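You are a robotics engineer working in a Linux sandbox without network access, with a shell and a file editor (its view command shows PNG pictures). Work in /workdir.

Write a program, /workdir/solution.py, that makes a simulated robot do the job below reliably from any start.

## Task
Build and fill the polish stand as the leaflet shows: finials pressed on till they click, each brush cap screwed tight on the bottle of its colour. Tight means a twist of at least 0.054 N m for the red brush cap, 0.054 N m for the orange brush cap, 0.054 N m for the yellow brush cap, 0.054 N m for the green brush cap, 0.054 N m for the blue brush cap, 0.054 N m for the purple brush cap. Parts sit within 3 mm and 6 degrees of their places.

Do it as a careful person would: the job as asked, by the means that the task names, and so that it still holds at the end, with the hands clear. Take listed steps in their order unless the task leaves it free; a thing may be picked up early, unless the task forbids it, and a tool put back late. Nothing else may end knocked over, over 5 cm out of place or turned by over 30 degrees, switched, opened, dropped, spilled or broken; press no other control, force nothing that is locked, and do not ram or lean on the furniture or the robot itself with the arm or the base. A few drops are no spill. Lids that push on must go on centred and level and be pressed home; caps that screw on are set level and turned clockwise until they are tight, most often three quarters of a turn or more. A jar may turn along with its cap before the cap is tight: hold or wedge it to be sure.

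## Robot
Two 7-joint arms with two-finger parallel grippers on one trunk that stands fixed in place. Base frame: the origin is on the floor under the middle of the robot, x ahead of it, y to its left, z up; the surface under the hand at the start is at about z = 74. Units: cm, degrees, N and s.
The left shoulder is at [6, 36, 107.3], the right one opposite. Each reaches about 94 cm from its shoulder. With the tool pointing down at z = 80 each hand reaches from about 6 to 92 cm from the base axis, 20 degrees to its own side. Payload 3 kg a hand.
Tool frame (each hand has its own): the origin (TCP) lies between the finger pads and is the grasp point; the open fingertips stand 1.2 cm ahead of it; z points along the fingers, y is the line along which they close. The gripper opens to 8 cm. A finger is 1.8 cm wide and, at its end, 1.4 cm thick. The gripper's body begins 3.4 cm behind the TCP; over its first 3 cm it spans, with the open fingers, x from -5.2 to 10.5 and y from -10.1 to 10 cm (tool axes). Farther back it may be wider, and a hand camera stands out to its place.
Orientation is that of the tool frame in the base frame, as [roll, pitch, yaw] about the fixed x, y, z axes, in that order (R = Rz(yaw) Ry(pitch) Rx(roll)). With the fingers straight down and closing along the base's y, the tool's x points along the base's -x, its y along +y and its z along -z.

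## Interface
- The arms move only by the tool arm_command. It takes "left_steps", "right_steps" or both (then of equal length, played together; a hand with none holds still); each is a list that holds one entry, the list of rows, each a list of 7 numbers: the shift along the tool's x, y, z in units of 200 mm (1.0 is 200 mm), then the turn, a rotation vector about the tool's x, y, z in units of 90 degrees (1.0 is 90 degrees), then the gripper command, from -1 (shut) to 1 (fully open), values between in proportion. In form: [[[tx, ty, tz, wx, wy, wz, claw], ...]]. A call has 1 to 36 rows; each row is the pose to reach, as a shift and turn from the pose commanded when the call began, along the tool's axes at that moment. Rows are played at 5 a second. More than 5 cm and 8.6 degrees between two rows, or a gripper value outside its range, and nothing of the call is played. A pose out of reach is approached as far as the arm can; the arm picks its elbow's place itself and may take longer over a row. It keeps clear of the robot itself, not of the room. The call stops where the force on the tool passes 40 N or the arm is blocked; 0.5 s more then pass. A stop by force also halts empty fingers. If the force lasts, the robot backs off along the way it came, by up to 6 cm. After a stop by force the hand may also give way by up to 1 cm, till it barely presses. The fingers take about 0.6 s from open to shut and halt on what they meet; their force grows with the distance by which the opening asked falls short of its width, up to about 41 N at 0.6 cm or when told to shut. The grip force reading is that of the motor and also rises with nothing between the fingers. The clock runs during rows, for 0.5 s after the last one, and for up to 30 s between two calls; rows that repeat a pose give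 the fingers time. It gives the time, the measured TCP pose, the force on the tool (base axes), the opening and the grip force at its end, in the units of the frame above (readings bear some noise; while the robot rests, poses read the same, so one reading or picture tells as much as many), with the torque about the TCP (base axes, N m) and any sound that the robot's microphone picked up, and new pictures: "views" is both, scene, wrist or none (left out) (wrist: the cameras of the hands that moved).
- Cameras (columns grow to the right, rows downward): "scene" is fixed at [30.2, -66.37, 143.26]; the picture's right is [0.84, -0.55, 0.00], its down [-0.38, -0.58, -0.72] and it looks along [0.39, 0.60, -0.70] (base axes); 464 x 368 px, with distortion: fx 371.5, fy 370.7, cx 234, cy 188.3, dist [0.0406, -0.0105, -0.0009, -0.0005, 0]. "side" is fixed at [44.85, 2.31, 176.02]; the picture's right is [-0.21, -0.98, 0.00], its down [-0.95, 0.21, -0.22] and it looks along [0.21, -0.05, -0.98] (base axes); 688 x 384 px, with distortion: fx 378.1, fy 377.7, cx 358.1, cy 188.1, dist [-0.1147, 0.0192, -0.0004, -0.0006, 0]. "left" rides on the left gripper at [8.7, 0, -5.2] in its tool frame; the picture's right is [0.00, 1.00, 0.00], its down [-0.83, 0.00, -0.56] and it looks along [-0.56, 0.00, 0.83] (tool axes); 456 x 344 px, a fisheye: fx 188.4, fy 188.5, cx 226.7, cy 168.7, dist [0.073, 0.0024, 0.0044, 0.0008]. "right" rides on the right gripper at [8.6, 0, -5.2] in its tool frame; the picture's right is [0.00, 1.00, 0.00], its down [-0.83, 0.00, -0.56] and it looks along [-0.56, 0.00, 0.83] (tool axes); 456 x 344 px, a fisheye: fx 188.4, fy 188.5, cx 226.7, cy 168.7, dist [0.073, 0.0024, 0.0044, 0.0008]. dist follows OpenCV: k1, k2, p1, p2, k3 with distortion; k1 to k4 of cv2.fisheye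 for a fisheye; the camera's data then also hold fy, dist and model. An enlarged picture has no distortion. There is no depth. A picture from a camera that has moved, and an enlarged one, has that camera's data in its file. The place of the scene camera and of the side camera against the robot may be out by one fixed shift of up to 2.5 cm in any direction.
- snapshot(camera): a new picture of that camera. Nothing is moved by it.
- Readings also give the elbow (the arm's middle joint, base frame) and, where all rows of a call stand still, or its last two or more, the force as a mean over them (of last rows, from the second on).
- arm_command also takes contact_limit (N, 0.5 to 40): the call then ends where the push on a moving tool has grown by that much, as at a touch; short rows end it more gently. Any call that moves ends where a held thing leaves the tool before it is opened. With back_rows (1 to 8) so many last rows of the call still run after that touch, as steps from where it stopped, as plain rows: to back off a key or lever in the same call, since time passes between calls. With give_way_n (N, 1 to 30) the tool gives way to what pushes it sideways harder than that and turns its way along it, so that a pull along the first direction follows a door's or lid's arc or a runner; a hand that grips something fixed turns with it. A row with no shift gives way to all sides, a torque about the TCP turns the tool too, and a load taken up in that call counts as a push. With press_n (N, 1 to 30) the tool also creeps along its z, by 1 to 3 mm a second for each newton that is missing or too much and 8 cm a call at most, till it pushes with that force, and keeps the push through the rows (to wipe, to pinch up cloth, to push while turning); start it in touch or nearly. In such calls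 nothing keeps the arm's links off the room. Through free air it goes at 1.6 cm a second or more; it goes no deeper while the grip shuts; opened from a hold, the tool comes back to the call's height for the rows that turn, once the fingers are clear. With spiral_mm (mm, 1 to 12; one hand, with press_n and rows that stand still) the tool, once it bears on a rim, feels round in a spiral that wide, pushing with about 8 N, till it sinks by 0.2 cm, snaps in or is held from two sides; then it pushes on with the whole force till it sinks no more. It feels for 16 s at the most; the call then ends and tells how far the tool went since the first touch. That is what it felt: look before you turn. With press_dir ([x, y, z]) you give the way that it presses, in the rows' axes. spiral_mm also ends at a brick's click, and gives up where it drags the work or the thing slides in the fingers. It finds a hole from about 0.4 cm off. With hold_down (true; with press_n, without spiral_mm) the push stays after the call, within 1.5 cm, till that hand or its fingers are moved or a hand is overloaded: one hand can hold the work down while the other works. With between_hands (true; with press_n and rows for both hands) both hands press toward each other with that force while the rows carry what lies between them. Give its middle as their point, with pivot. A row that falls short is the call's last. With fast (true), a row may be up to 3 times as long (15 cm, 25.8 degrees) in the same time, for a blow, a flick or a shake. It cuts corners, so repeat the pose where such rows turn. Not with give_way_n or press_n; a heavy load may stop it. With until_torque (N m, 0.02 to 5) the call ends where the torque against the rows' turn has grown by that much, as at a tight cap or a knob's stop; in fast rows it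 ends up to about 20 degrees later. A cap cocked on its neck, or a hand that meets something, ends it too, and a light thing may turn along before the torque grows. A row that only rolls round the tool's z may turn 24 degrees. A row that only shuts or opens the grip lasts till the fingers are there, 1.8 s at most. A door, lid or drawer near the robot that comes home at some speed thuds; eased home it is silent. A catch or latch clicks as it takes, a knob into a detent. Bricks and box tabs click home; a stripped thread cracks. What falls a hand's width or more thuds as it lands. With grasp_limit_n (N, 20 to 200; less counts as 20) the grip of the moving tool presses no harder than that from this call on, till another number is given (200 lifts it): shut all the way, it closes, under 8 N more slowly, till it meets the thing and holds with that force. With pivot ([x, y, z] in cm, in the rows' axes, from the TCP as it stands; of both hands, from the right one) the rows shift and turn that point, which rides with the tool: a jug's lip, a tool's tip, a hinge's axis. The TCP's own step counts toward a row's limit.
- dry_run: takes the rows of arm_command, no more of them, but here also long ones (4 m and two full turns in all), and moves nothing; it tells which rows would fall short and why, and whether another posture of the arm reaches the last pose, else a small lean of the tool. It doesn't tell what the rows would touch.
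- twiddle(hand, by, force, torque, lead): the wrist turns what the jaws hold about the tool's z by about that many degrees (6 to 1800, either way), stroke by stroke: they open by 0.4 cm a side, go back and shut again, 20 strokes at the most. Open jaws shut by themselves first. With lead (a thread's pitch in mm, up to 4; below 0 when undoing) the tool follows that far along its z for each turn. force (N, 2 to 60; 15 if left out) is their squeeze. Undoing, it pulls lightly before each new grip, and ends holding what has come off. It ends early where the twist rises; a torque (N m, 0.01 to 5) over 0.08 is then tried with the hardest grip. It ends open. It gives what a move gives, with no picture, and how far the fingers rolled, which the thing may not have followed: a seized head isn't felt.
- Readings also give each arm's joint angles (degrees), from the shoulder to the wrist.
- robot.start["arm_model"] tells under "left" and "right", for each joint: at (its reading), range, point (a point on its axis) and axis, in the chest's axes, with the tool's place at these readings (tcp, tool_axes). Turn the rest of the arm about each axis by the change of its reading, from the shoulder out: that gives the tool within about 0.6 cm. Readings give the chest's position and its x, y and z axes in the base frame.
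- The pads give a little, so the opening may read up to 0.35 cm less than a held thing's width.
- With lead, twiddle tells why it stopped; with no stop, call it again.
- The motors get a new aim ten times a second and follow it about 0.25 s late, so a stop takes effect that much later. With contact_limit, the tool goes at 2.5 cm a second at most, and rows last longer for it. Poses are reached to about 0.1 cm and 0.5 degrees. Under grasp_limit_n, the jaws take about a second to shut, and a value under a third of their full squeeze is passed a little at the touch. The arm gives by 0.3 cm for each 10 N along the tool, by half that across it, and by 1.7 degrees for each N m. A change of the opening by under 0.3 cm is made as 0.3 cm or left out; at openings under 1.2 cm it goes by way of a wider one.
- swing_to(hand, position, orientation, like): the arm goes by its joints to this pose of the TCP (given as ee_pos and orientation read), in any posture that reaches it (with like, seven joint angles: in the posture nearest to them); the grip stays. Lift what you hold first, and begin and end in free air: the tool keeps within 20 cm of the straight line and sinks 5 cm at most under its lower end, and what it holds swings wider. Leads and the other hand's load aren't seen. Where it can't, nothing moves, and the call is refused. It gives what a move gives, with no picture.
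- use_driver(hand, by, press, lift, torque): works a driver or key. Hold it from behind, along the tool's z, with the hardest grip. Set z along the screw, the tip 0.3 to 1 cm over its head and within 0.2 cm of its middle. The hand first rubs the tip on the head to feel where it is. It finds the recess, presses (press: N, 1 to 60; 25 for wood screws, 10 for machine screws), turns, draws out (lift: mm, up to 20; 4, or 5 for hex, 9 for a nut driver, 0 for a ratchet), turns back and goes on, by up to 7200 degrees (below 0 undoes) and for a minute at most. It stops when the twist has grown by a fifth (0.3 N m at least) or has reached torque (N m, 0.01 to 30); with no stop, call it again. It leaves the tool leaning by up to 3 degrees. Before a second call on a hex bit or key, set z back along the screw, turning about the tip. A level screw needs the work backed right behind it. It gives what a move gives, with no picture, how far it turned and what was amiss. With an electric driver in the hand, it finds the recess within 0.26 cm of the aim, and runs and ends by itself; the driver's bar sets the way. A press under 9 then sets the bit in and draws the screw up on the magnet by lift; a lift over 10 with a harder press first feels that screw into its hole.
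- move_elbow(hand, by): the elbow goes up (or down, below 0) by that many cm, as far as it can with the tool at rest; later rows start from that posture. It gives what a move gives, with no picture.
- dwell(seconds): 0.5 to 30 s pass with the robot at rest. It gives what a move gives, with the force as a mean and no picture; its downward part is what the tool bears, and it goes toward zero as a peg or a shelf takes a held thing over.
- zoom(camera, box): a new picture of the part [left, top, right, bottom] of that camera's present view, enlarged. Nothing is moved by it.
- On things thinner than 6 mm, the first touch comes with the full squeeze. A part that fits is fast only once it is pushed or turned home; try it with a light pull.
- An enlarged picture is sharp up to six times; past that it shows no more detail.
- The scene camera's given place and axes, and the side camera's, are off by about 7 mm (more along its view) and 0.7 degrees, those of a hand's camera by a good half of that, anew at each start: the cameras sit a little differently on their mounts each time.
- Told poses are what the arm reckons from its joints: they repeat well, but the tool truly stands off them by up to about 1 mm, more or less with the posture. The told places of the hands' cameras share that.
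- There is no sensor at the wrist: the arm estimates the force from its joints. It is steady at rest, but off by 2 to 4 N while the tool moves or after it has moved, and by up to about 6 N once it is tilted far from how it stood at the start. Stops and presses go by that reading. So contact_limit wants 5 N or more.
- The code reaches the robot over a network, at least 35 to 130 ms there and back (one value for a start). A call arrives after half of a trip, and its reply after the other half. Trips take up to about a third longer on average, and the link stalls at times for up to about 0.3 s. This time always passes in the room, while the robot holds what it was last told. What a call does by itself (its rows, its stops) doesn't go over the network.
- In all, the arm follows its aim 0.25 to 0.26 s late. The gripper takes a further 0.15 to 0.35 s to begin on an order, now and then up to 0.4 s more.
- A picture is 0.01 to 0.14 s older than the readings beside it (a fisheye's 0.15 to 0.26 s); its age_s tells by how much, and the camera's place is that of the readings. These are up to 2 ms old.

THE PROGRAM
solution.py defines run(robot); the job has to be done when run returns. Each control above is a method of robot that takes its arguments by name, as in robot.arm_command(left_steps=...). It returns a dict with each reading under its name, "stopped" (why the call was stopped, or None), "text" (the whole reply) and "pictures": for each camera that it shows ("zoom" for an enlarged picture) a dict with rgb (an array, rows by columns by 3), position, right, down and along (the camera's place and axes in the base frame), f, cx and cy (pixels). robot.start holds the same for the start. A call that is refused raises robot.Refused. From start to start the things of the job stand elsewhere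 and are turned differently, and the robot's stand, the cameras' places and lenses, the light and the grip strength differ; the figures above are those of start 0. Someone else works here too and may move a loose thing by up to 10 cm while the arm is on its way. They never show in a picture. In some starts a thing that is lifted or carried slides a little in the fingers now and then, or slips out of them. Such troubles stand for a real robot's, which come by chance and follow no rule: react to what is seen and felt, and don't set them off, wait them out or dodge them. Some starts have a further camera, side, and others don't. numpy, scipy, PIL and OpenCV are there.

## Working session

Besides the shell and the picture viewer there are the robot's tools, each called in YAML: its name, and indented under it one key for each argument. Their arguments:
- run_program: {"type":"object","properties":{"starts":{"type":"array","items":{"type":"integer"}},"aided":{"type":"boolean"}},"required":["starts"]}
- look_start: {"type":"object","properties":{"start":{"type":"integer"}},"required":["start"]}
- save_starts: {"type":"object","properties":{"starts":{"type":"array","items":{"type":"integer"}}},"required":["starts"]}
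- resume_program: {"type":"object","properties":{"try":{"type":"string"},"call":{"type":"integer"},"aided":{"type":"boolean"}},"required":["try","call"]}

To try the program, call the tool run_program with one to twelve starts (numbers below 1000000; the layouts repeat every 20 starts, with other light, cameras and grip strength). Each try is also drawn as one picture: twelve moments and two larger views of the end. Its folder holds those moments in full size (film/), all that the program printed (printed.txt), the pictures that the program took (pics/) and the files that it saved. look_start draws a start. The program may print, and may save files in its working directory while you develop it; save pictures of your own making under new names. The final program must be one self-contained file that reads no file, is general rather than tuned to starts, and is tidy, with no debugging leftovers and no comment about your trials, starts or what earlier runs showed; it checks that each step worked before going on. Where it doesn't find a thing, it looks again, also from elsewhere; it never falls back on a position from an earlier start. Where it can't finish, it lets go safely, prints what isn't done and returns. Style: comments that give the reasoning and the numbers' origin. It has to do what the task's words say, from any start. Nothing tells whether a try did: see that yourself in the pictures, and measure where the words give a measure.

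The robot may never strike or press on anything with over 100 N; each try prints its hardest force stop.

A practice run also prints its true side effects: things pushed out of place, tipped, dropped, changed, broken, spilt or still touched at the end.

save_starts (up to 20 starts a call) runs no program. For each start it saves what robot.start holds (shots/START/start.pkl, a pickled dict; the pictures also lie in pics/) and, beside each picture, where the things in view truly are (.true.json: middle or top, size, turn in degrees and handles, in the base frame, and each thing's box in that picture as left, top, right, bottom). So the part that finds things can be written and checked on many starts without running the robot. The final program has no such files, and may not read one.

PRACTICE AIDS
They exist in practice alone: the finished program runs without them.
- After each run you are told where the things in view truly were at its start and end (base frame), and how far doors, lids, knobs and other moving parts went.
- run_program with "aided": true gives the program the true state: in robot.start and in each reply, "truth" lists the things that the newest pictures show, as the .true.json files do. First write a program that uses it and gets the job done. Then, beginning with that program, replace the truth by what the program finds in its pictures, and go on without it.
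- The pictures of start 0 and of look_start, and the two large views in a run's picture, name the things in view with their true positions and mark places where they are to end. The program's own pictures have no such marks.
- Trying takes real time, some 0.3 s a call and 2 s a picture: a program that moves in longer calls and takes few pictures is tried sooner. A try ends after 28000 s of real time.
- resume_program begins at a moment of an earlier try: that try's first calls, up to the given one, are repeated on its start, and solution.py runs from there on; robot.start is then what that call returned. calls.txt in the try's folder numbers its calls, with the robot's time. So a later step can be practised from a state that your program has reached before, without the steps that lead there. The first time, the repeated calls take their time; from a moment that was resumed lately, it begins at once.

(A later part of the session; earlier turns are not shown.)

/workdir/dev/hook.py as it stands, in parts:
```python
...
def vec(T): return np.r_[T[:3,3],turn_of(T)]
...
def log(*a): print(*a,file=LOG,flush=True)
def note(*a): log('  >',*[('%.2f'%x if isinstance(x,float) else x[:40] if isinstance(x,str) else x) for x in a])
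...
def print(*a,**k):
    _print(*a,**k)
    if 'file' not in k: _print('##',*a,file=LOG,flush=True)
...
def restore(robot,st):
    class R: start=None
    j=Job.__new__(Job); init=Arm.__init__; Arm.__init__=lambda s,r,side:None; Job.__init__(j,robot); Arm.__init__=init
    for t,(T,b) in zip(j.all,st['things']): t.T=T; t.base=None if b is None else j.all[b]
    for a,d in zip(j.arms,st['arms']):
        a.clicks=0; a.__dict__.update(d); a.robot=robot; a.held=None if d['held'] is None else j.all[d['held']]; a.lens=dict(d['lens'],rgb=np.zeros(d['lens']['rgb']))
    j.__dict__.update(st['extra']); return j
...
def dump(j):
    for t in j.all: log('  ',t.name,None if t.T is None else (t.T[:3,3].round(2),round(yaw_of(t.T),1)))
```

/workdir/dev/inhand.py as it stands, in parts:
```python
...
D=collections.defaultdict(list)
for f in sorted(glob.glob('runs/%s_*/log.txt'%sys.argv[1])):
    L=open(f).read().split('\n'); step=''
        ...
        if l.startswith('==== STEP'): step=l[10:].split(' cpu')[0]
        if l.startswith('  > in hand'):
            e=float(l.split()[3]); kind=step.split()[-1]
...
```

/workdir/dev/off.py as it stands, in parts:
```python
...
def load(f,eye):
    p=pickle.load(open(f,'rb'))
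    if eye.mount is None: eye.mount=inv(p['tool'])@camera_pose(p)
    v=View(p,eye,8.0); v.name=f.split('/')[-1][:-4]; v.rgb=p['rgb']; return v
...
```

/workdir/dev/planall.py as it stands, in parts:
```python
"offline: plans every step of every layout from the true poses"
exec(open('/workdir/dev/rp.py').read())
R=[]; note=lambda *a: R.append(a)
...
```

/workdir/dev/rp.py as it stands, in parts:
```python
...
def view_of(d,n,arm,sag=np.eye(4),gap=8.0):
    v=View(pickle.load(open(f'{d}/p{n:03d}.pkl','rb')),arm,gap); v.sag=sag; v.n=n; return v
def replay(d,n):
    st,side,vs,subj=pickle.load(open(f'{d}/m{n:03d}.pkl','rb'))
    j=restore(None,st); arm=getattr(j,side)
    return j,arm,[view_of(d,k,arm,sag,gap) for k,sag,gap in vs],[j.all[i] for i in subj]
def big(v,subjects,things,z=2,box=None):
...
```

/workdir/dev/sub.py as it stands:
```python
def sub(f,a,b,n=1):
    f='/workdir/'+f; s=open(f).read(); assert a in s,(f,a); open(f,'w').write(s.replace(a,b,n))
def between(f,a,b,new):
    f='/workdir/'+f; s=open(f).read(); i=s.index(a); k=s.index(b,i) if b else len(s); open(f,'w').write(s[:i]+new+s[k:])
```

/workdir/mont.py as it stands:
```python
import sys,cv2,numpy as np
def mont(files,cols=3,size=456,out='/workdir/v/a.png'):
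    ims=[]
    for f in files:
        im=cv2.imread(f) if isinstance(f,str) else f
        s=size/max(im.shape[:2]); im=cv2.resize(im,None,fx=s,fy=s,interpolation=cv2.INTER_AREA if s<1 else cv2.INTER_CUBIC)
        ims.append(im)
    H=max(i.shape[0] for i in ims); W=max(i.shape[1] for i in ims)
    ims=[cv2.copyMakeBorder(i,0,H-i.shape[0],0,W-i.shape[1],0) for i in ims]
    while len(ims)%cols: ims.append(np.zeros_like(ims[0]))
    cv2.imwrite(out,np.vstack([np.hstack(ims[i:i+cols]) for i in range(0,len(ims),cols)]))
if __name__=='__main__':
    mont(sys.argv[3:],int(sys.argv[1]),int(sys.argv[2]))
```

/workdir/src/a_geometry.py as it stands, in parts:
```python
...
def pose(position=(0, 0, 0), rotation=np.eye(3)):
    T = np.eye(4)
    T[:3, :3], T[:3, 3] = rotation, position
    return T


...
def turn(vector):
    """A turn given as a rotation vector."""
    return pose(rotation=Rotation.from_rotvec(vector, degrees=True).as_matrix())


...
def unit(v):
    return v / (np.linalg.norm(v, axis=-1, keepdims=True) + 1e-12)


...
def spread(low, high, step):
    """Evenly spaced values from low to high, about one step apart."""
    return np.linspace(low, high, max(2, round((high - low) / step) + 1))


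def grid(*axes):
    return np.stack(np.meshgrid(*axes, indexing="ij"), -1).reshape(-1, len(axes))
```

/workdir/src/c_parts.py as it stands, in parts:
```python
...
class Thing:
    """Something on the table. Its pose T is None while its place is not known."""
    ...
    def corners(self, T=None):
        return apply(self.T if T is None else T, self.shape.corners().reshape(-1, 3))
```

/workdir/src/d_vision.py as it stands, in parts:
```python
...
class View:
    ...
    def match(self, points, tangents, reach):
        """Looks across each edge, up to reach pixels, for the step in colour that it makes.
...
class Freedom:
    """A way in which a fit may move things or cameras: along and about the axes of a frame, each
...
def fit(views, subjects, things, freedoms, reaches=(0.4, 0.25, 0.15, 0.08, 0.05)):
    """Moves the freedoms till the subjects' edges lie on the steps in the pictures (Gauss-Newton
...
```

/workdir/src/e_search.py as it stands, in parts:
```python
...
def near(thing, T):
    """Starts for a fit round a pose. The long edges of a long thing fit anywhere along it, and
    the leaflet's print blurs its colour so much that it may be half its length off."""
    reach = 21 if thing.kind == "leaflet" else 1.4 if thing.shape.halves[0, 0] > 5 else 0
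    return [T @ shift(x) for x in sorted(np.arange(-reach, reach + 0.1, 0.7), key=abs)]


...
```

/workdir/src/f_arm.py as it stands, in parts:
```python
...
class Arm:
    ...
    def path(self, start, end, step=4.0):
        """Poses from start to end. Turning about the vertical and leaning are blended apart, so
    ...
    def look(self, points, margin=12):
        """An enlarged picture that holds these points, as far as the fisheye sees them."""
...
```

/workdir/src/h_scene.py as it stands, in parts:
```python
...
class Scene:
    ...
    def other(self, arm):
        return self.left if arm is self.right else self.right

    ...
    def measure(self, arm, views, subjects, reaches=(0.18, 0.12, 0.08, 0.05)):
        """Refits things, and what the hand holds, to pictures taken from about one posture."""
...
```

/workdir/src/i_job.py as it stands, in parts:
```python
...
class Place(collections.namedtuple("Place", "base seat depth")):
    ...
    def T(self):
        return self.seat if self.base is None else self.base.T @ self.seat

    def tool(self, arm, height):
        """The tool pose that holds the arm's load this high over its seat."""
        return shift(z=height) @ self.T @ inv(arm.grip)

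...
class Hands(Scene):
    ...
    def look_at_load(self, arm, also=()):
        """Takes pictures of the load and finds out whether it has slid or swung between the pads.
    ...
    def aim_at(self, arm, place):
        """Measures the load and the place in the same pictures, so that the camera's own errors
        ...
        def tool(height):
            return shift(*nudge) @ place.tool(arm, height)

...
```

View /workdir/v/a.png

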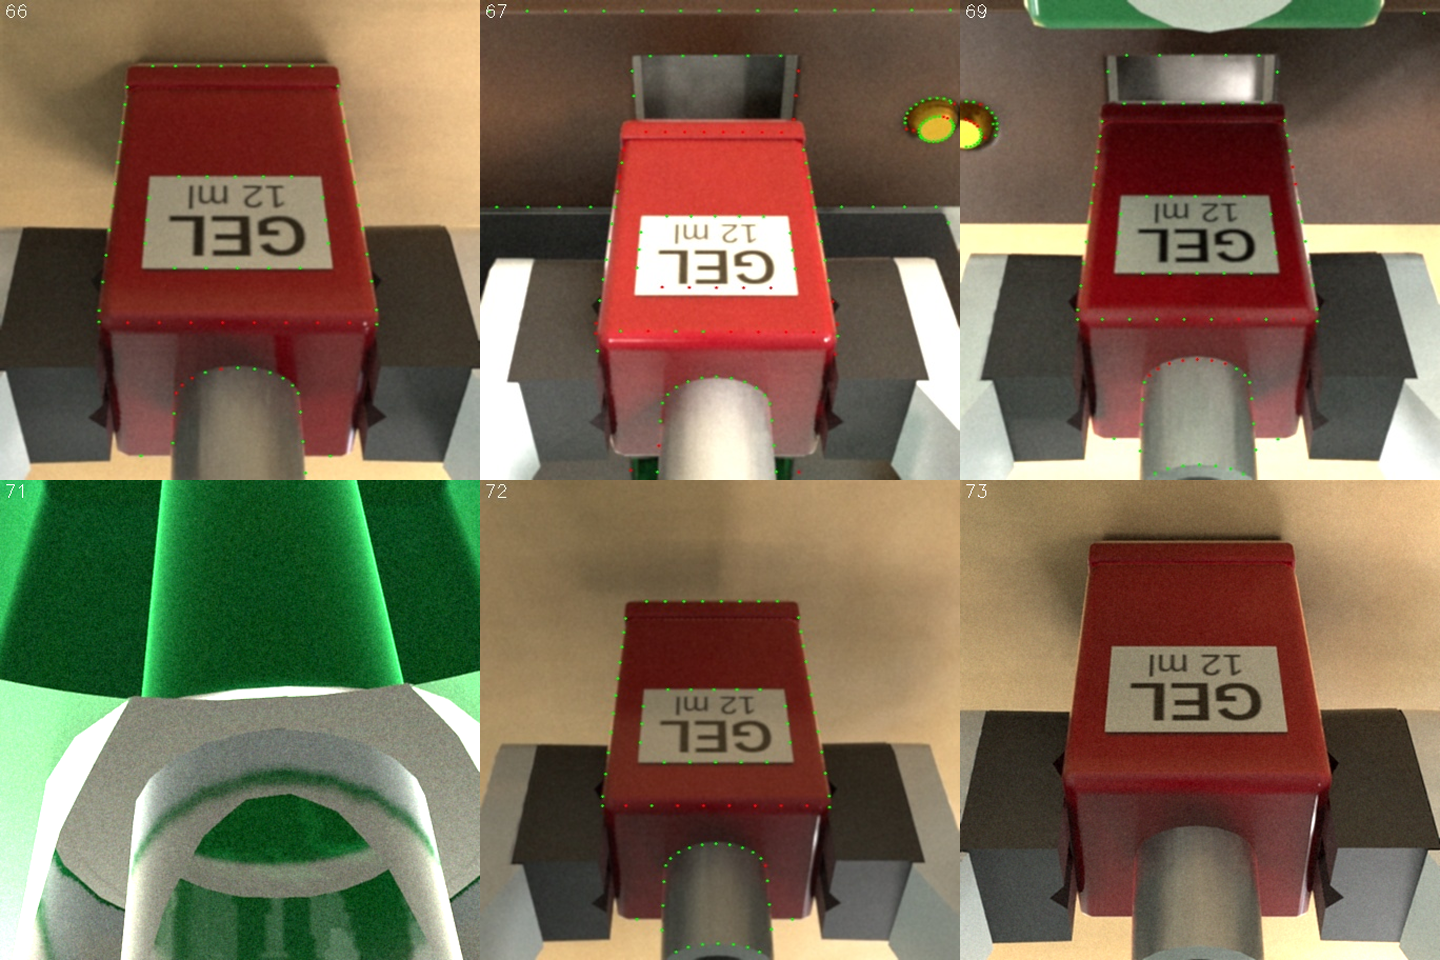

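```bash
cd /workdir && cat > dev/mkcases.py <<'E'
exec(open('/workdir/dev/rp.py').read())
import re
cases=[]
for d in sorted(glob.glob('/workdir/runs/%s_*'%sys.argv[1])):
    L=open(d+'/log.txt').read().split('\n'); last=None; grip=None
    for i,l in enumerate(L):
        m=re.match(r'   measure \[([\d, ]+)\]',l)
        if m: ns=eval('['+m.group(1)+']'); last=ns[-1]; top=max(ns)
        if l.startswith('  > grip'):
            j,arm,views,subj=replay(d,last); j.measure(arm,views,subj); grip=(arm.side,j.all.index(subj[0]),inv(views[0].tool)@subj[0].T,views[0].hand,arm.gap)
        if l.startswith('==== STEP sign'): break
        if l.startswith('  > in hand') and grip:
            n=top+1; top=n
            st=pickle.load(open(f'{d}/m{last:03d}.pkl','rb'))[0]
            if os.path.exists(f'{d}/m{n:03d}.pkl'): st=pickle.load(open(f'{d}/m{n:03d}.pkl','rb'))[0]
            cases.append((d,i,n,st,grip[0],grip[1],grip[2],grip[4]))
        if l.startswith('##'): grip=None
pickle.dump(cases,open('/workdir/dev/cases.pkl','wb')); print(len(cases))
E
time python3 dev/mkcases.py 033
cat > dev/tcases.py <<'E'
exec(open('/workdir/dev/rp.py').read())
cases=pickle.load(open('/workdir/dev/cases.pkl','rb'))
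R=collections.defaultdict(list)
for d,i,n,st,side,k,grip,gap in cases:
    j=restore(None,st); arm=getattr(j,side); thing=j.all[k]; v=view_of(d,n,arm,gap=gap); tool=v.tool
    trial=Thing(thing.kind,thing.colour,T=tool@grip); company=[t for t in j.things if t is not thing]+[trial]
    s,c=fit([v],[trial],company,[Freedom(tool,(0.3,0.05,0.3,0.4,4,0.4),[trial])],(0.25,0.18,0.12,0.08))[trial]
    dv=vec(inv(tool)@trial.T@inv(grip)); R[thing.kind].append((s,c))
    if s<0.88 or c<25 or abs(dv[4])>1.5 or abs(dv[:3]).max()>0.12: print(d[-8:],i,n,thing.name,'%.2f/%d'%(s,c),dv)
for k,v in R.items(): print(k,np.percentile(v,[0,5,25,50,100],axis=0).T)
E
time python3 dev/tcases.py
```

```text
283
start100 96 23 well bar 0.88/103 [-0.01  0.01  0.    0.05  0.08 -0.03]
start100 152 33 finial 0.97/20 [ 0.05 -0.   -0.03  0.02 -0.06  0.  ]
start100 161 35 finial 0.97/20 [ 0.06 -0.   -0.03  0.01 -0.08  0.  ]
start100 192 39 finial 1.00/20 [-0.   -0.    0.01  0.06 -0.03  0.  ]
start100 205 41 finial 0.99/20 [-0.01 -0.    0.01  0.04 -0.26  0.  ]
start100 425 80 orange bottle 0.00/0 [ 0.  0. -0. -0.  0.  0.]
start100 523 100 yellow bottle 0.00/0 [-0.  0. -0. -0.  0. -0.]
start100 602 115 orange cap 0.95/24 [-0.01 -0.01  0.    0.06  0.23 -0.  ]
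start100 645 123 red cap 0.94/24 [ 0.04 -0.   -0.02 -0.25 -0.07 -0.  ]
start100 732 139 green cap 0.95/23 [ 0.03 -0.   -0.01  0.04 -0.72  0.  ]
start100 819 155 blue cap 0.96/24 [ 0.04  0.   -0.01 -0.09 -0.77 -0.  ]
start102 84 21 well bar 0.84/108 [-0.01  0.01 -0.    0.05  0.14 -0.01]
start102 94 23 well bar 0.82/102 [ 0.01  0.01 -0.    0.04  0.2   0.02]
start102 150 33 finial 0.99/20 [-0.01 -0.01  0.01 -0.01 -0.11  0.  ]
start102 159 35 finial 1.00/20 [ 0.01 -0.   -0.01  0.   -0.06  0.  ]
start102 215 41 finial 0.97/21 [-0.01 -0.01  0.   -0.01 -0.46 -0.  ]
start102 224 43 finial 0.99/21 [-0.01 -0.01  0.01  0.01 -0.57  0.  ]
start102 429 79 yellow bottle 0.99/49 [ 0.03 -0.01  0.04  0.02  3.02 -0.18]
start102 454 83 orange cap 0.77/56 [-0.04 -0.01  0.04 -0.09  0.48  0.04]
start102 467 85 orange cap 1.00/23 [-0.01 -0.    0.01  0.11  0.49 -0.05]
start102 471 86 orange cap 0.77/56 [-0.02 -0.01  0.03 -0.12  0.42  0.06]
start102 480 88 orange cap 0.99/23 [-0.    0.    0.01  0.06  0.63 -0.03]
start102 525 96 red cap 0.91/16 [ 0.07  0.01 -0.06  0.16 -0.34  0.  ]
start102 561 102 yellow cap 0.81/56 [ 0.03  0.02 -0.03  0.16  0.86 -0.08]
start102 574 104 yellow cap 1.00/22 [ 0.03  0.01 -0.03  0.03  0.82 -0.02]
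start102 578 105 yellow cap 0.80/56 [ 0.03  0.02 -0.03  0.13  0.87 -0.07]
start102 591 107 yellow cap 1.00/22 [ 0.03  0.02 -0.03  0.03  0.91 -0.02]
start102 595 108 yellow cap 0.81/56 [ 0.03  0.02 -0.03  0.14  0.91 -0.08]
start102 608 110 yellow cap 1.00/22 [ 0.03  0.02 -0.03  0.03  0.88 -0.02]
start102 612 111 yellow cap 0.81/56 [ 0.03  0.03 -0.03  0.17  0.99 -0.09]
start102 621 113 yellow cap 0.99/22 [ 0.03  0.02 -0.03  0.02  1.01 -0.01]
start102 668 121 green cap 1.00/22 [ 0.02 -0.01 -0.03 -0.01  0.46  0.01]
start102 751 136 purple cap 0.99/26 [-0.03  0.   -0.    0.02  2.59 -0.01]
start102 795 144 blue cap 1.00/22 [ 0.04 -0.01 -0.04 -0.06  0.25  0.03]
start103 151 33 finial 0.95/20 [-0.03  0.    0.02  0.01  0.12 -0.  ]
start103 160 35 finial 0.99/20 [-0.02  0.    0.02  0.01 -0.13 -0.  ]
start103 193 39 finial 1.00/20 [-0.01  0.    0.01  0.01 -0.07 -0.  ]
start103 202 41 finial 0.99/20 [-0.02  0.    0.01  0.02 -0.32  0.  ]
start103 480 91 red cap 0.92/21 [ 0.01  0.01  0.    0.11 -0.26 -0.  ]
start103 523 99 yellow cap 0.96/27 [-0.05  0.02  0.    0.17  2.73 -0.04]
start103 616 115 purple cap 1.00/22 [-0.   -0.   -0.    0.09  0.81 -0.04]
start103 662 123 blue cap 1.00/11 [-0.16 -0.03  0.03  0.02  2.32  0.01]
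start104 153 33 finial 0.99/20 [ 0.01 -0.   -0.    0.01 -0.14  0.  ]
start104 162 35 finial 0.96/20 [ 0.01  0.   -0.   -0.   -0.39 -0.  ]
start104 234 43 finial 0.99/20 [-0.01  0.    0.    0.    0.12 -0.  ]
start104 243 45 finial 0.97/20 [-0.04  0.    0.03  0.02 -0.3   0.  ]
start104 383 69 red bottle 1.00/59 [-0.01  0.01  0.21  0.   -0.58 -0.06]
start104 393 71 red bottle 0.00/0 [-0.  0.  0. -0.  0.  0.]
start104 449 82 red bottle 0.96/55 [ 0.1  -0.01 -0.03 -0.15  1.58 -0.02]
start104 504 92 orange bottle 0.00/0 [-0.  0.  0. -0. -0. -0.]
start107 86 21 well bar 0.88/109 [-0.    0.01 -0.01  0.02 -0.17  0.09]
start107 96 23 well bar 0.87/103 [-0.    0.   -0.    0.07 -0.07  0.02]
start109 98 23 well bar 0.86/103 [-0.02 -0.01  0.   -0.02  0.17 -0.  ]
start109 155 33 finial 1.00/21 [ 0.03 -0.01 -0.02 -0.03 -0.97  0.01]
start109 164 35 finial 1.00/21 [ 0.02 -0.   -0.01 -0.02 -0.12  0.01]
start109 193 39 finial 1.00/20 [-0.04  0.    0.02 -0.01  0.01 -0.  ]
start109 202 41 finial 0.97/20 [-0.02 -0.01  0.01  0.07 -0.14  0.  ]
start109 484 91 red cap 0.80/53 [-0.11 -0.01  0.04 -0.4   2.79  0.02]
start109 500 93 red cap 0.94/53 [ 0.04  0.01 -0.05  0.27  2.62 -0.01]
start109 510 95 red cap 0.93/24 [ 0.03  0.   -0.05  0.16  2.57 -0.01]
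start109 600 111 green cap 0.95/25 [ 0.05  0.01 -0.02  0.09 -1.52 -0.02]
start109 646 119 purple cap 1.00/22 [-0.01 -0.01  0.01 -0.01  0.45  0.01]
start109 692 127 blue cap 0.97/25 [ 0.05 -0.   -0.01  0.05 -1.65 -0.01]
start110 95 23 well bar 0.85/109 [-0.    0.   -0.01 -0.01  0.14 -0.05]
start110 105 25 well bar 0.88/103 [-0.   -0.01 -0.01 -0.03 -0.1  -0.04]
start110 162 35 finial 1.00/18 [ 0.37 -0.02 -0.3  -0.01 -0.6  -0.01]
start110 175 37 finial 1.00/18 [ 0.01  0.   -0.01  0.02  0.42  0.01]
start110 205 41 finial 1.00/20 [ 0.   -0.   -0.01  0.01 -0.02  0.  ]
start110 214 43 finial 0.99/20 [-0.02  0.    0.01  0.01 -0.11 -0.  ]
start110 491 94 orange cap 0.96/23 [ 0.06  0.01 -0.03  0.04  0.14 -0.  ]
start110 577 110 yellow cap 0.92/23 [ 0.05  0.01 -0.04 -0.15 -0.01 -0.  ]
start110 621 118 green cap 0.96/23 [ 0.04  0.01 -0.04 -0.16  0.17  0.  ]
start110 708 134 blue cap 0.96/23 [ 0.06 -0.01 -0.03  0.03 -0.71 -0.  ]
start111 161 34 finial 1.00/21 [-0.01  0.    0.01  0.1  -0.07 -0.03]
start111 170 36 finial 0.97/21 [ 0.07  0.01 -0.02  0.04 -3.44 -0.01]
start111 199 40 finial 0.99/20 [ 0.01 -0.   -0.01 -0.01 -0.07  0.  ]
start111 208 42 finial 0.93/20 [-0.02 -0.    0.01  0.01 -0.37  0.  ]
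start111 507 96 yellow bottle 0.97/45 [ 0.    0.01  0.04 -0.    2.21 -0.13]
start111 522 99 yellow bottle 1.00/42 [ 0.01  0.01  0.03  0.13  2.34 -0.25]
start111 537 102 yellow bottle 0.97/46 [ 0.01  0.    0.03  0.08  2.27 -0.12]
riser [[ 0.91  0.93  0.96  0.98  1.  ]
 [46.   47.83 49.72 54.95 60.2 ]]
bar [[  0.82   0.85   0.9    0.94   0.99]
 [ 96.2   97.5  102.8  108.9  109.9 ]]
finial [[ 0.93  0.95  0.97  0.99  1.  ]
 [18.4  19.   20.4  20.4  21.7 ]]
bottle [[ 0.    0.93  0.97  0.98  1.  ]
 [ 0.   38.55 50.45 59.7  98.4 ]]
cap [[ 0.77  0.8   0.94  0.96  1.  ]
 [11.7  22.7  24.   47.   59.  ]]
real	0m4.068s
user	0m3.193s
sys	0m0.227s

real	0m6.774s
user	0m5.771s
sys	0m0.331s
```

```bash
cd /workdir && cat > dev/vcase.py <<'E'
exec(open('/workdir/dev/rp.py').read())
cases=pickle.load(open('/workdir/dev/cases.pkl','rb')); ims=[]
for a in sys.argv[1:]:
    s_,n_=a.split(':')
    d,i,n,st,side,k,grip,gap=[c for c in cases if c[0].endswith(s_) and c[2]==int(n_)][0]
    j=restore(None,st); arm=getattr(j,side); thing=j.all[k]; v=view_of(d,n,arm,gap=gap); tool=v.tool
    trial=Thing(thing.kind,thing.colour,T=tool@grip); company=[t for t in j.things if t is not thing]+[trial]
    s,c=fit([v],[trial],company,[Freedom(tool,(0.3,0.05,0.3,0.4,4,0.4),[trial])],(0.25,0.18,0.12,0.08))[trial]
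    im=big(v,[trial],company,1); cv2.putText(im,a,(4,16),0,.55,(255,255,255)); ims.append(im)
mont(ims,3,520)
E
python3 dev/vcase.py 102:23 102:83 102:102 109:91 111:96 110:35
```

```text
(no output)
```

View /workdir/v/a.png

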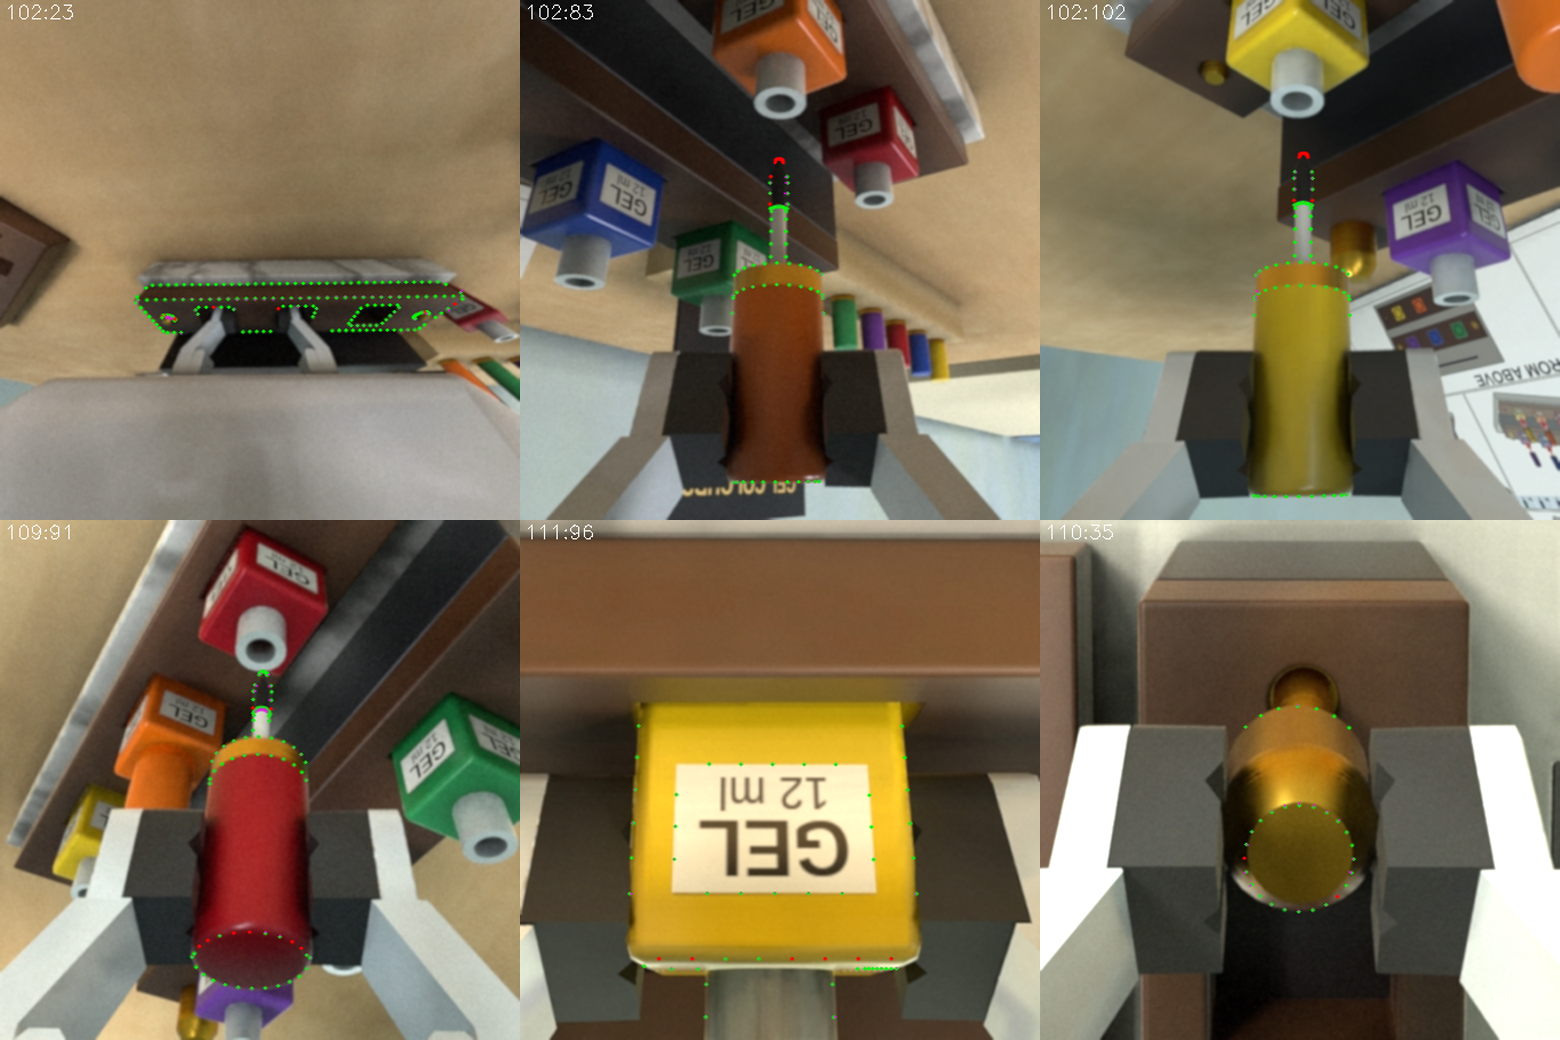

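```bash
cd /workdir && cp -r src src_bak_0840 && python3 - <<'E'
exec(open('/workdir/dev/sub.py').read())
between('src/i_job.py','    def look_at_load(','    def aim_at(','''    def look_at_load(self, arm, also=()):
        """Takes pictures of the load and follows it if it has slid between the pads. The sign is
        edge on to its own hand's camera, so the other hand looks as well."""
        thing = arm.held
        views = [arm.look([*thing.corners(), *also])]
        tool, things = views[0].tool, self.things
        if thing is self.sign:
            views.append(self.other(arm).look(thing.corners(), 25))
            things.append(types.SimpleNamespace(T=tool, shape=views[0].hand))  # it hides a part
        T = slid_to(views, thing, things, tool, arm.grip)
        if T is not None:
            arm.grip, thing.T = inv(tool) @ T, T
        return views[0]

''')
s=open('/workdir/src/e_search.py').read()
s+='''

def slid_to(views, thing, things, tool, grip):
    """The pose of a held thing that has slid or swung between the pads, or None if it has not.

    Only edges count here, since colours are all gloss from so near. Nearly all edges of a true
    pose are found, and nearly half of a false one by chance, so a missing edge tells about three
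    times as much as a found one.
    """
    down = -unit(tool[2, :3] * (1, 0, 1))  # the way that its weight draws it along the pads

    def fitted(slide, reaches=(0.25, 0.18, 0.12, 0.08)):
        aside, drop, swing = slide
        trial = Thing(thing.kind, thing.colour, T=tool @ pose(aside * np.cross(Y, down) + drop * down) @ turn(swing * Y) @ grip)
        company = [other for other in things if other is not thing] + [trial]
        share, count = fit(views, [trial], company, [Freedom(tool, (0.3, 0.05, 0.3, 0.4, 4, 0.4), [trial])], reaches)[trial]
        moved = abs(thing.corners(trial.T) - thing.corners(tool @ grip)).max()
        return count * (4 * share - 3) - 3 * moved, share, count, trial.T

    still, share, count, _ = fitted((0, 0, 0), (0.1, 0.08))
    note("in hand", share, count)
    if share > 0.9 or count < 8:  # with so little in sight, nothing can be told
        return None
    slides = grid(spread(-1, 1, 0.5), spread(-0.5, 2.5, 0.5), (0, -4, 4, -9, 9))
    best, share, _, T = max(map(fitted, slides), key=lambda result: result[0])
    note("slid?", still, best, share, vec(inv(tool) @ T @ inv(grip)))
    return T if share > 0.75 and best > still + 0.3 * count else None
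'''
open('/workdir/src/e_search.py','w').write(s)
E
cat > dev/tcases2.py <<'E'
exec(open('/workdir/dev/rp.py').read())
cases=pickle.load(open('/workdir/dev/cases.pkl','rb'))
N=[]; note=lambda *a:N.append(a)
mode=sys.argv[1]; part=int(sys.argv[2]); rng=np.random.default_rng(part); R=collections.defaultdict(list)
for ci,(d,i,n,st,side,k,grip,gap) in enumerate(cases):
    if ci%2!=part%2: continue
    if mode!='0' and rng.random()>0.45: continue
    j=restore(None,st); arm=getattr(j,side); thing=j.all[k]; v=view_of(d,n,arm,gap=gap); tool=v.tool
    down=-unit(tool[2,:3]*(1,0,1)); drop=swing=0
    if mode!='0': drop=rng.choice([0.25,0.4,0.7,1.0,1.5]); swing=rng.choice([0,0,-4,4,-9,9])*(thing.kind!='bar')
    believed=inv(pose(drop*down)@turn(swing*Y))@grip
    N.clear(); T=slid_to([v],thing,j.things,tool,believed)
    got=tool@believed if T is None else T
    err=abs(thing.corners(got)-thing.corners(tool@grip)).max()
    R[thing.kind].append(err)
    if err>(0.2 if mode!='0' else 0.01) or (mode=='0' and len(N)>1): print(d[-3:],n,thing.name,drop,swing,'err %.2f'%err,'None' if T is None else '',*[' '.join(('%.2f'%x if isinstance(x,float) else str(x)) for x in a[1:]) +' |' for a in N],flush=True)
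for k,v in R.items(): print(k,len(v),np.percentile(v,[50,75,90,100]))
E
(OMP_NUM_THREADS=1 python3 dev/tcases2.py 0 0 > /tmp/a0 2>&1 &  OMP_NUM_THREADS=1 python3 dev/tcases2.py 0 1 > /tmp/a1 2>&1; wait); cat /tmp/a0 /tmp/a1 | sed 's/  */ /g'
```

```text
102 23 well bar 0 0 err 0.00 None 0.82 102.80 | 28.75 34.75 0.83 [ 0.01 0.01 -0. 0.04 0.17 0.01] |
102 29 well bar 0 0 err 0.00 None 0.88 97.50 | 51.81 58.99 0.90 [-0. -0.01 0.01 0.02 -0.26 0.11] |
103 23 well bar 0 0 err 0.00 None 0.89 102.80 | 58.73 59.92 0.90 [ 0. 0.01 -0.01 0.08 -0.19 0.05] |
103 123 blue cap 0 0 err 0.22 0.89 11.30 | 6.05 13.24 0.96 [-0.03 -0.01 -0.03 -0.03 2.58 -0.01] |
104 69 red bottle 0 0 err 0.22 0.82 57.70 | 16.17 59.14 1.00 [-0. 0.01 0.2 0.01 -0.67 -0.06] |
107 21 well bar 0 0 err 0.00 None 0.87 109.20 | 53.91 56.30 0.88 [-0. 0.01 -0.01 0.02 -0.25 0.09] |
108 31 well bar 0 0 err 0.00 None 0.88 109.20 | 56.74 59.54 0.89 [-0. 0.01 0.01 0.06 0.09 -0. ] |
109 15 riser 0 0 err 0.00 None 0.89 57.40 | 32.65 42.66 0.94 [-0.03 -0.02 0.02 -0.04 0.42 0.05] |
109 83 orange cap 0 0 err 0.00 None 0.90 58.00 | 34.34 34.30 0.90 [ 0.03 0.01 -0.01 -0.04 -0.11 0.01] |
109 103 yellow cap 0 0 err 0.00 None 0.90 27.00 | 15.90 21.97 0.96 [-0.04 -0. -0.01 -0.25 2.61 0.06] |
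110 23 well bar 0 0 err 0.00 None 0.85 109.20 | 43.15 44.35 0.85 [-0. -0. -0.01 -0.02 0.18 -0.03] |
111 24 well bar 0 0 err 0.00 None 0.88 102.50 | 52.46 65.37 0.91 [ 0. 0.01 -0.01 0.01 0.14 0.01] |
riser 11 [0. 0. 0. 0.]
bar 26 [0. 0. 0. 0.]
finial 14 [0. 0. 0. 0.]
bottle 56 [0. 0. 0. 0.22]
cap 35 [0. 0. 0. 0.22]
100 23 well bar 0 0 err 0.00 None 0.88 103.80 | 52.95 52.94 0.88 [-0.01 0.01 0. 0.05 0.08 -0.03] |
102 21 well bar 0 0 err 0.00 None 0.85 108.90 | 44.05 44.06 0.85 [-0. 0.01 -0. 0.05 0.09 -0.02] |
102 83 orange cap 0 0 err 0.00 None 0.77 56.20 | 4.05 8.23 0.79 [-0.12 0.01 0.1 0.1 1.6 -0.06] |
102 86 orange cap 0 0 err 0.00 None 0.77 56.20 | 4.11 4.14 0.77 [ 0. -0.01 0.02 -0.12 0.09 0.06] |
102 102 yellow cap 0 0 err 0.00 None 0.81 56.20 | 14.34 14.36 0.81 [ 0.07 0.02 -0.06 0.13 0.13 -0.07] |
102 105 yellow cap 0 0 err 0.00 None 0.81 56.20 | 14.31 15.94 0.82 [ 0.08 0.02 -0.06 0.11 0.14 -0.1 ] |
102 108 yellow cap 0 0 err 0.00 None 0.81 56.20 | 14.30 14.33 0.81 [ 0.07 0.03 -0.06 0.15 0.2 -0.11] |
102 111 yellow cap 0 0 err 0.00 None 0.81 56.20 | 14.29 15.91 0.82 [ 0.06 0.03 -0.05 0.16 0.46 -0.13] |
107 23 well bar 0 0 err 0.00 None 0.87 103.80 | 49.35 51.35 0.87 [-0. 0. -0. 0.07 -0.07 0.02] |
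109 23 well bar 0 0 err 0.00 None 0.86 103.80 | 45.35 61.85 0.90 [-0.02 -0.01 0.01 -0.02 0.02 0. ] |
109 93 red cap 0 0 err 0.24 0.80 52.00 | 10.51 39.87 0.94 [-0.02 0. -0. 0.25 2.76 -0. ] |
110 25 well bar 0 0 err 0.00 None 0.88 103.80 | 53.75 56.55 0.89 [-0.01 -0.01 -0.01 -0.02 -0.13 -0.02] |
110 31 well bar 0 0 err 0.00 None 0.89 97.50 | 55.86 64.65 0.92 [-0. 0. 0.01 0. -0.17 0.03] |
riser 13 [0. 0. 0. 0.]
bar 25 [0. 0. 0. 0.]
finial 14 [0. 0. 0. 0.]
bottle 55 [0. 0. 0. 0.]
cap 34 [0. 0. 0. 0.24]
```

```bash
cd /workdir && (OMP_NUM_THREADS=1 timeout 560 python3 dev/tcases2.py 1 0 > /tmp/a0 2>&1 &  OMP_NUM_THREADS=1 timeout 560 python3 dev/tcases2.py 1 1 > /tmp/a1 2>&1; wait); cat /tmp/a0 /tmp/a1 | sed 's/  */ /g'
```

```text
100 80 orange bottle 0.25 9 err 0.48 None 0.00 0.00 |
102 88 orange cap 1.0 9 err 1.23 None 0.19 6.90 |
102 96 red cap 1.0 -4 err 0.64 0.31 8.10 | -14.35 8.48 0.89 [ 0.4 0.01 0.74 0.11 -12.91 0.01] |
102 121 green cap 1.0 4 err 1.11 None 0.00 7.90 |
102 136 purple cap 1.5 -9 err 0.20 0.16 28.40 | -67.04 19.94 0.99 [ 0.41 0. 1.43 0.02 -5.99 -0.02] |
102 144 blue cap 1.0 9 err 1.25 None 0.22 7.90 |
103 99 yellow cap 0.4 -9 err 0.22 0.56 22.70 | -17.71 24.78 0.99 [ 0.07 0.01 0.38 -0.02 -5.99 -0.01] |
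103 123 blue cap 0.25 -9 err 0.84 0.11 16.30 | -42.19 11.89 0.96 [ 0.55 -0.01 -0.03 -0.03 -5.79 0.01] |
104 92 orange bottle 0.7 4 err 0.81 None 0.00 0.00 |
107 15 riser 0.7 9 err 0.97 0.39 52.50 | -79.79 37.91 0.98 [ 0.98 -0. 0.72 0. 9.11 0.02] |
109 95 red cap 0.25 -4 err 0.30 0.41 28.00 | -39.56 18.31 0.94 [ 0.03 0. 0.21 0.14 -0.85 -0.01] |
109 103 yellow cap 0.4 4 err 0.21 0.25 25.20 | -50.99 20.91 0.96 [ 0.05 0.01 0.39 -0.18 7.05 0.05] |
109 111 green cap 1.5 -9 err 0.24 0.12 32.00 | -81.06 19.97 0.99 [ 0.42 0.01 1.41 0.03 -6.12 0.07] |
110 41 finial 1.5 0 err 1.50 None 0.52 3.10 |
bar 14 [0.02 0.03 0.04 0.05]
bottle 25 [0.05 0.08 0.16 0.81]
cap 18 [0.21 0.55 1.15 1.25]
riser 4 [0.12 0.34 0.72 0.97]
finial 2 [0.83 1.17 1.37 1.5 ]
100 35 finial 1.5 -4 err 1.57 None 0.31 5.10 |
100 87 orange bottle 0.7 0 err 0.24 0.57 61.40 | -43.80 84.24 0.97 [ 0.2 -0.01 0.75 -0.21 5.08 0.12] |
100 100 yellow bottle 0.7 -4 err 0.79 None 0.00 0.00 |
104 43 finial 1.0 0 err 1.00 None 0.38 4.80 |
104 71 red bottle 1.5 9 err 1.73 None 0.00 0.00 |
109 93 red cap 1.5 -9 err 0.28 0.29 43.80 | -81.10 35.73 0.94 [-0.15 -0. 1.42 0.27 -6.49 -0.03] |
bar 13 [0.02 0.03 0.03 0.04]
finial 6 [0.08 0.77 1.28 1.57]
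bottle 27 [0.04 0.07 0.2 1.73]
cap 14 [0.05 0.09 0.14 0.28]
riser 5 [0.07 0.07 0.08 0.09]
```

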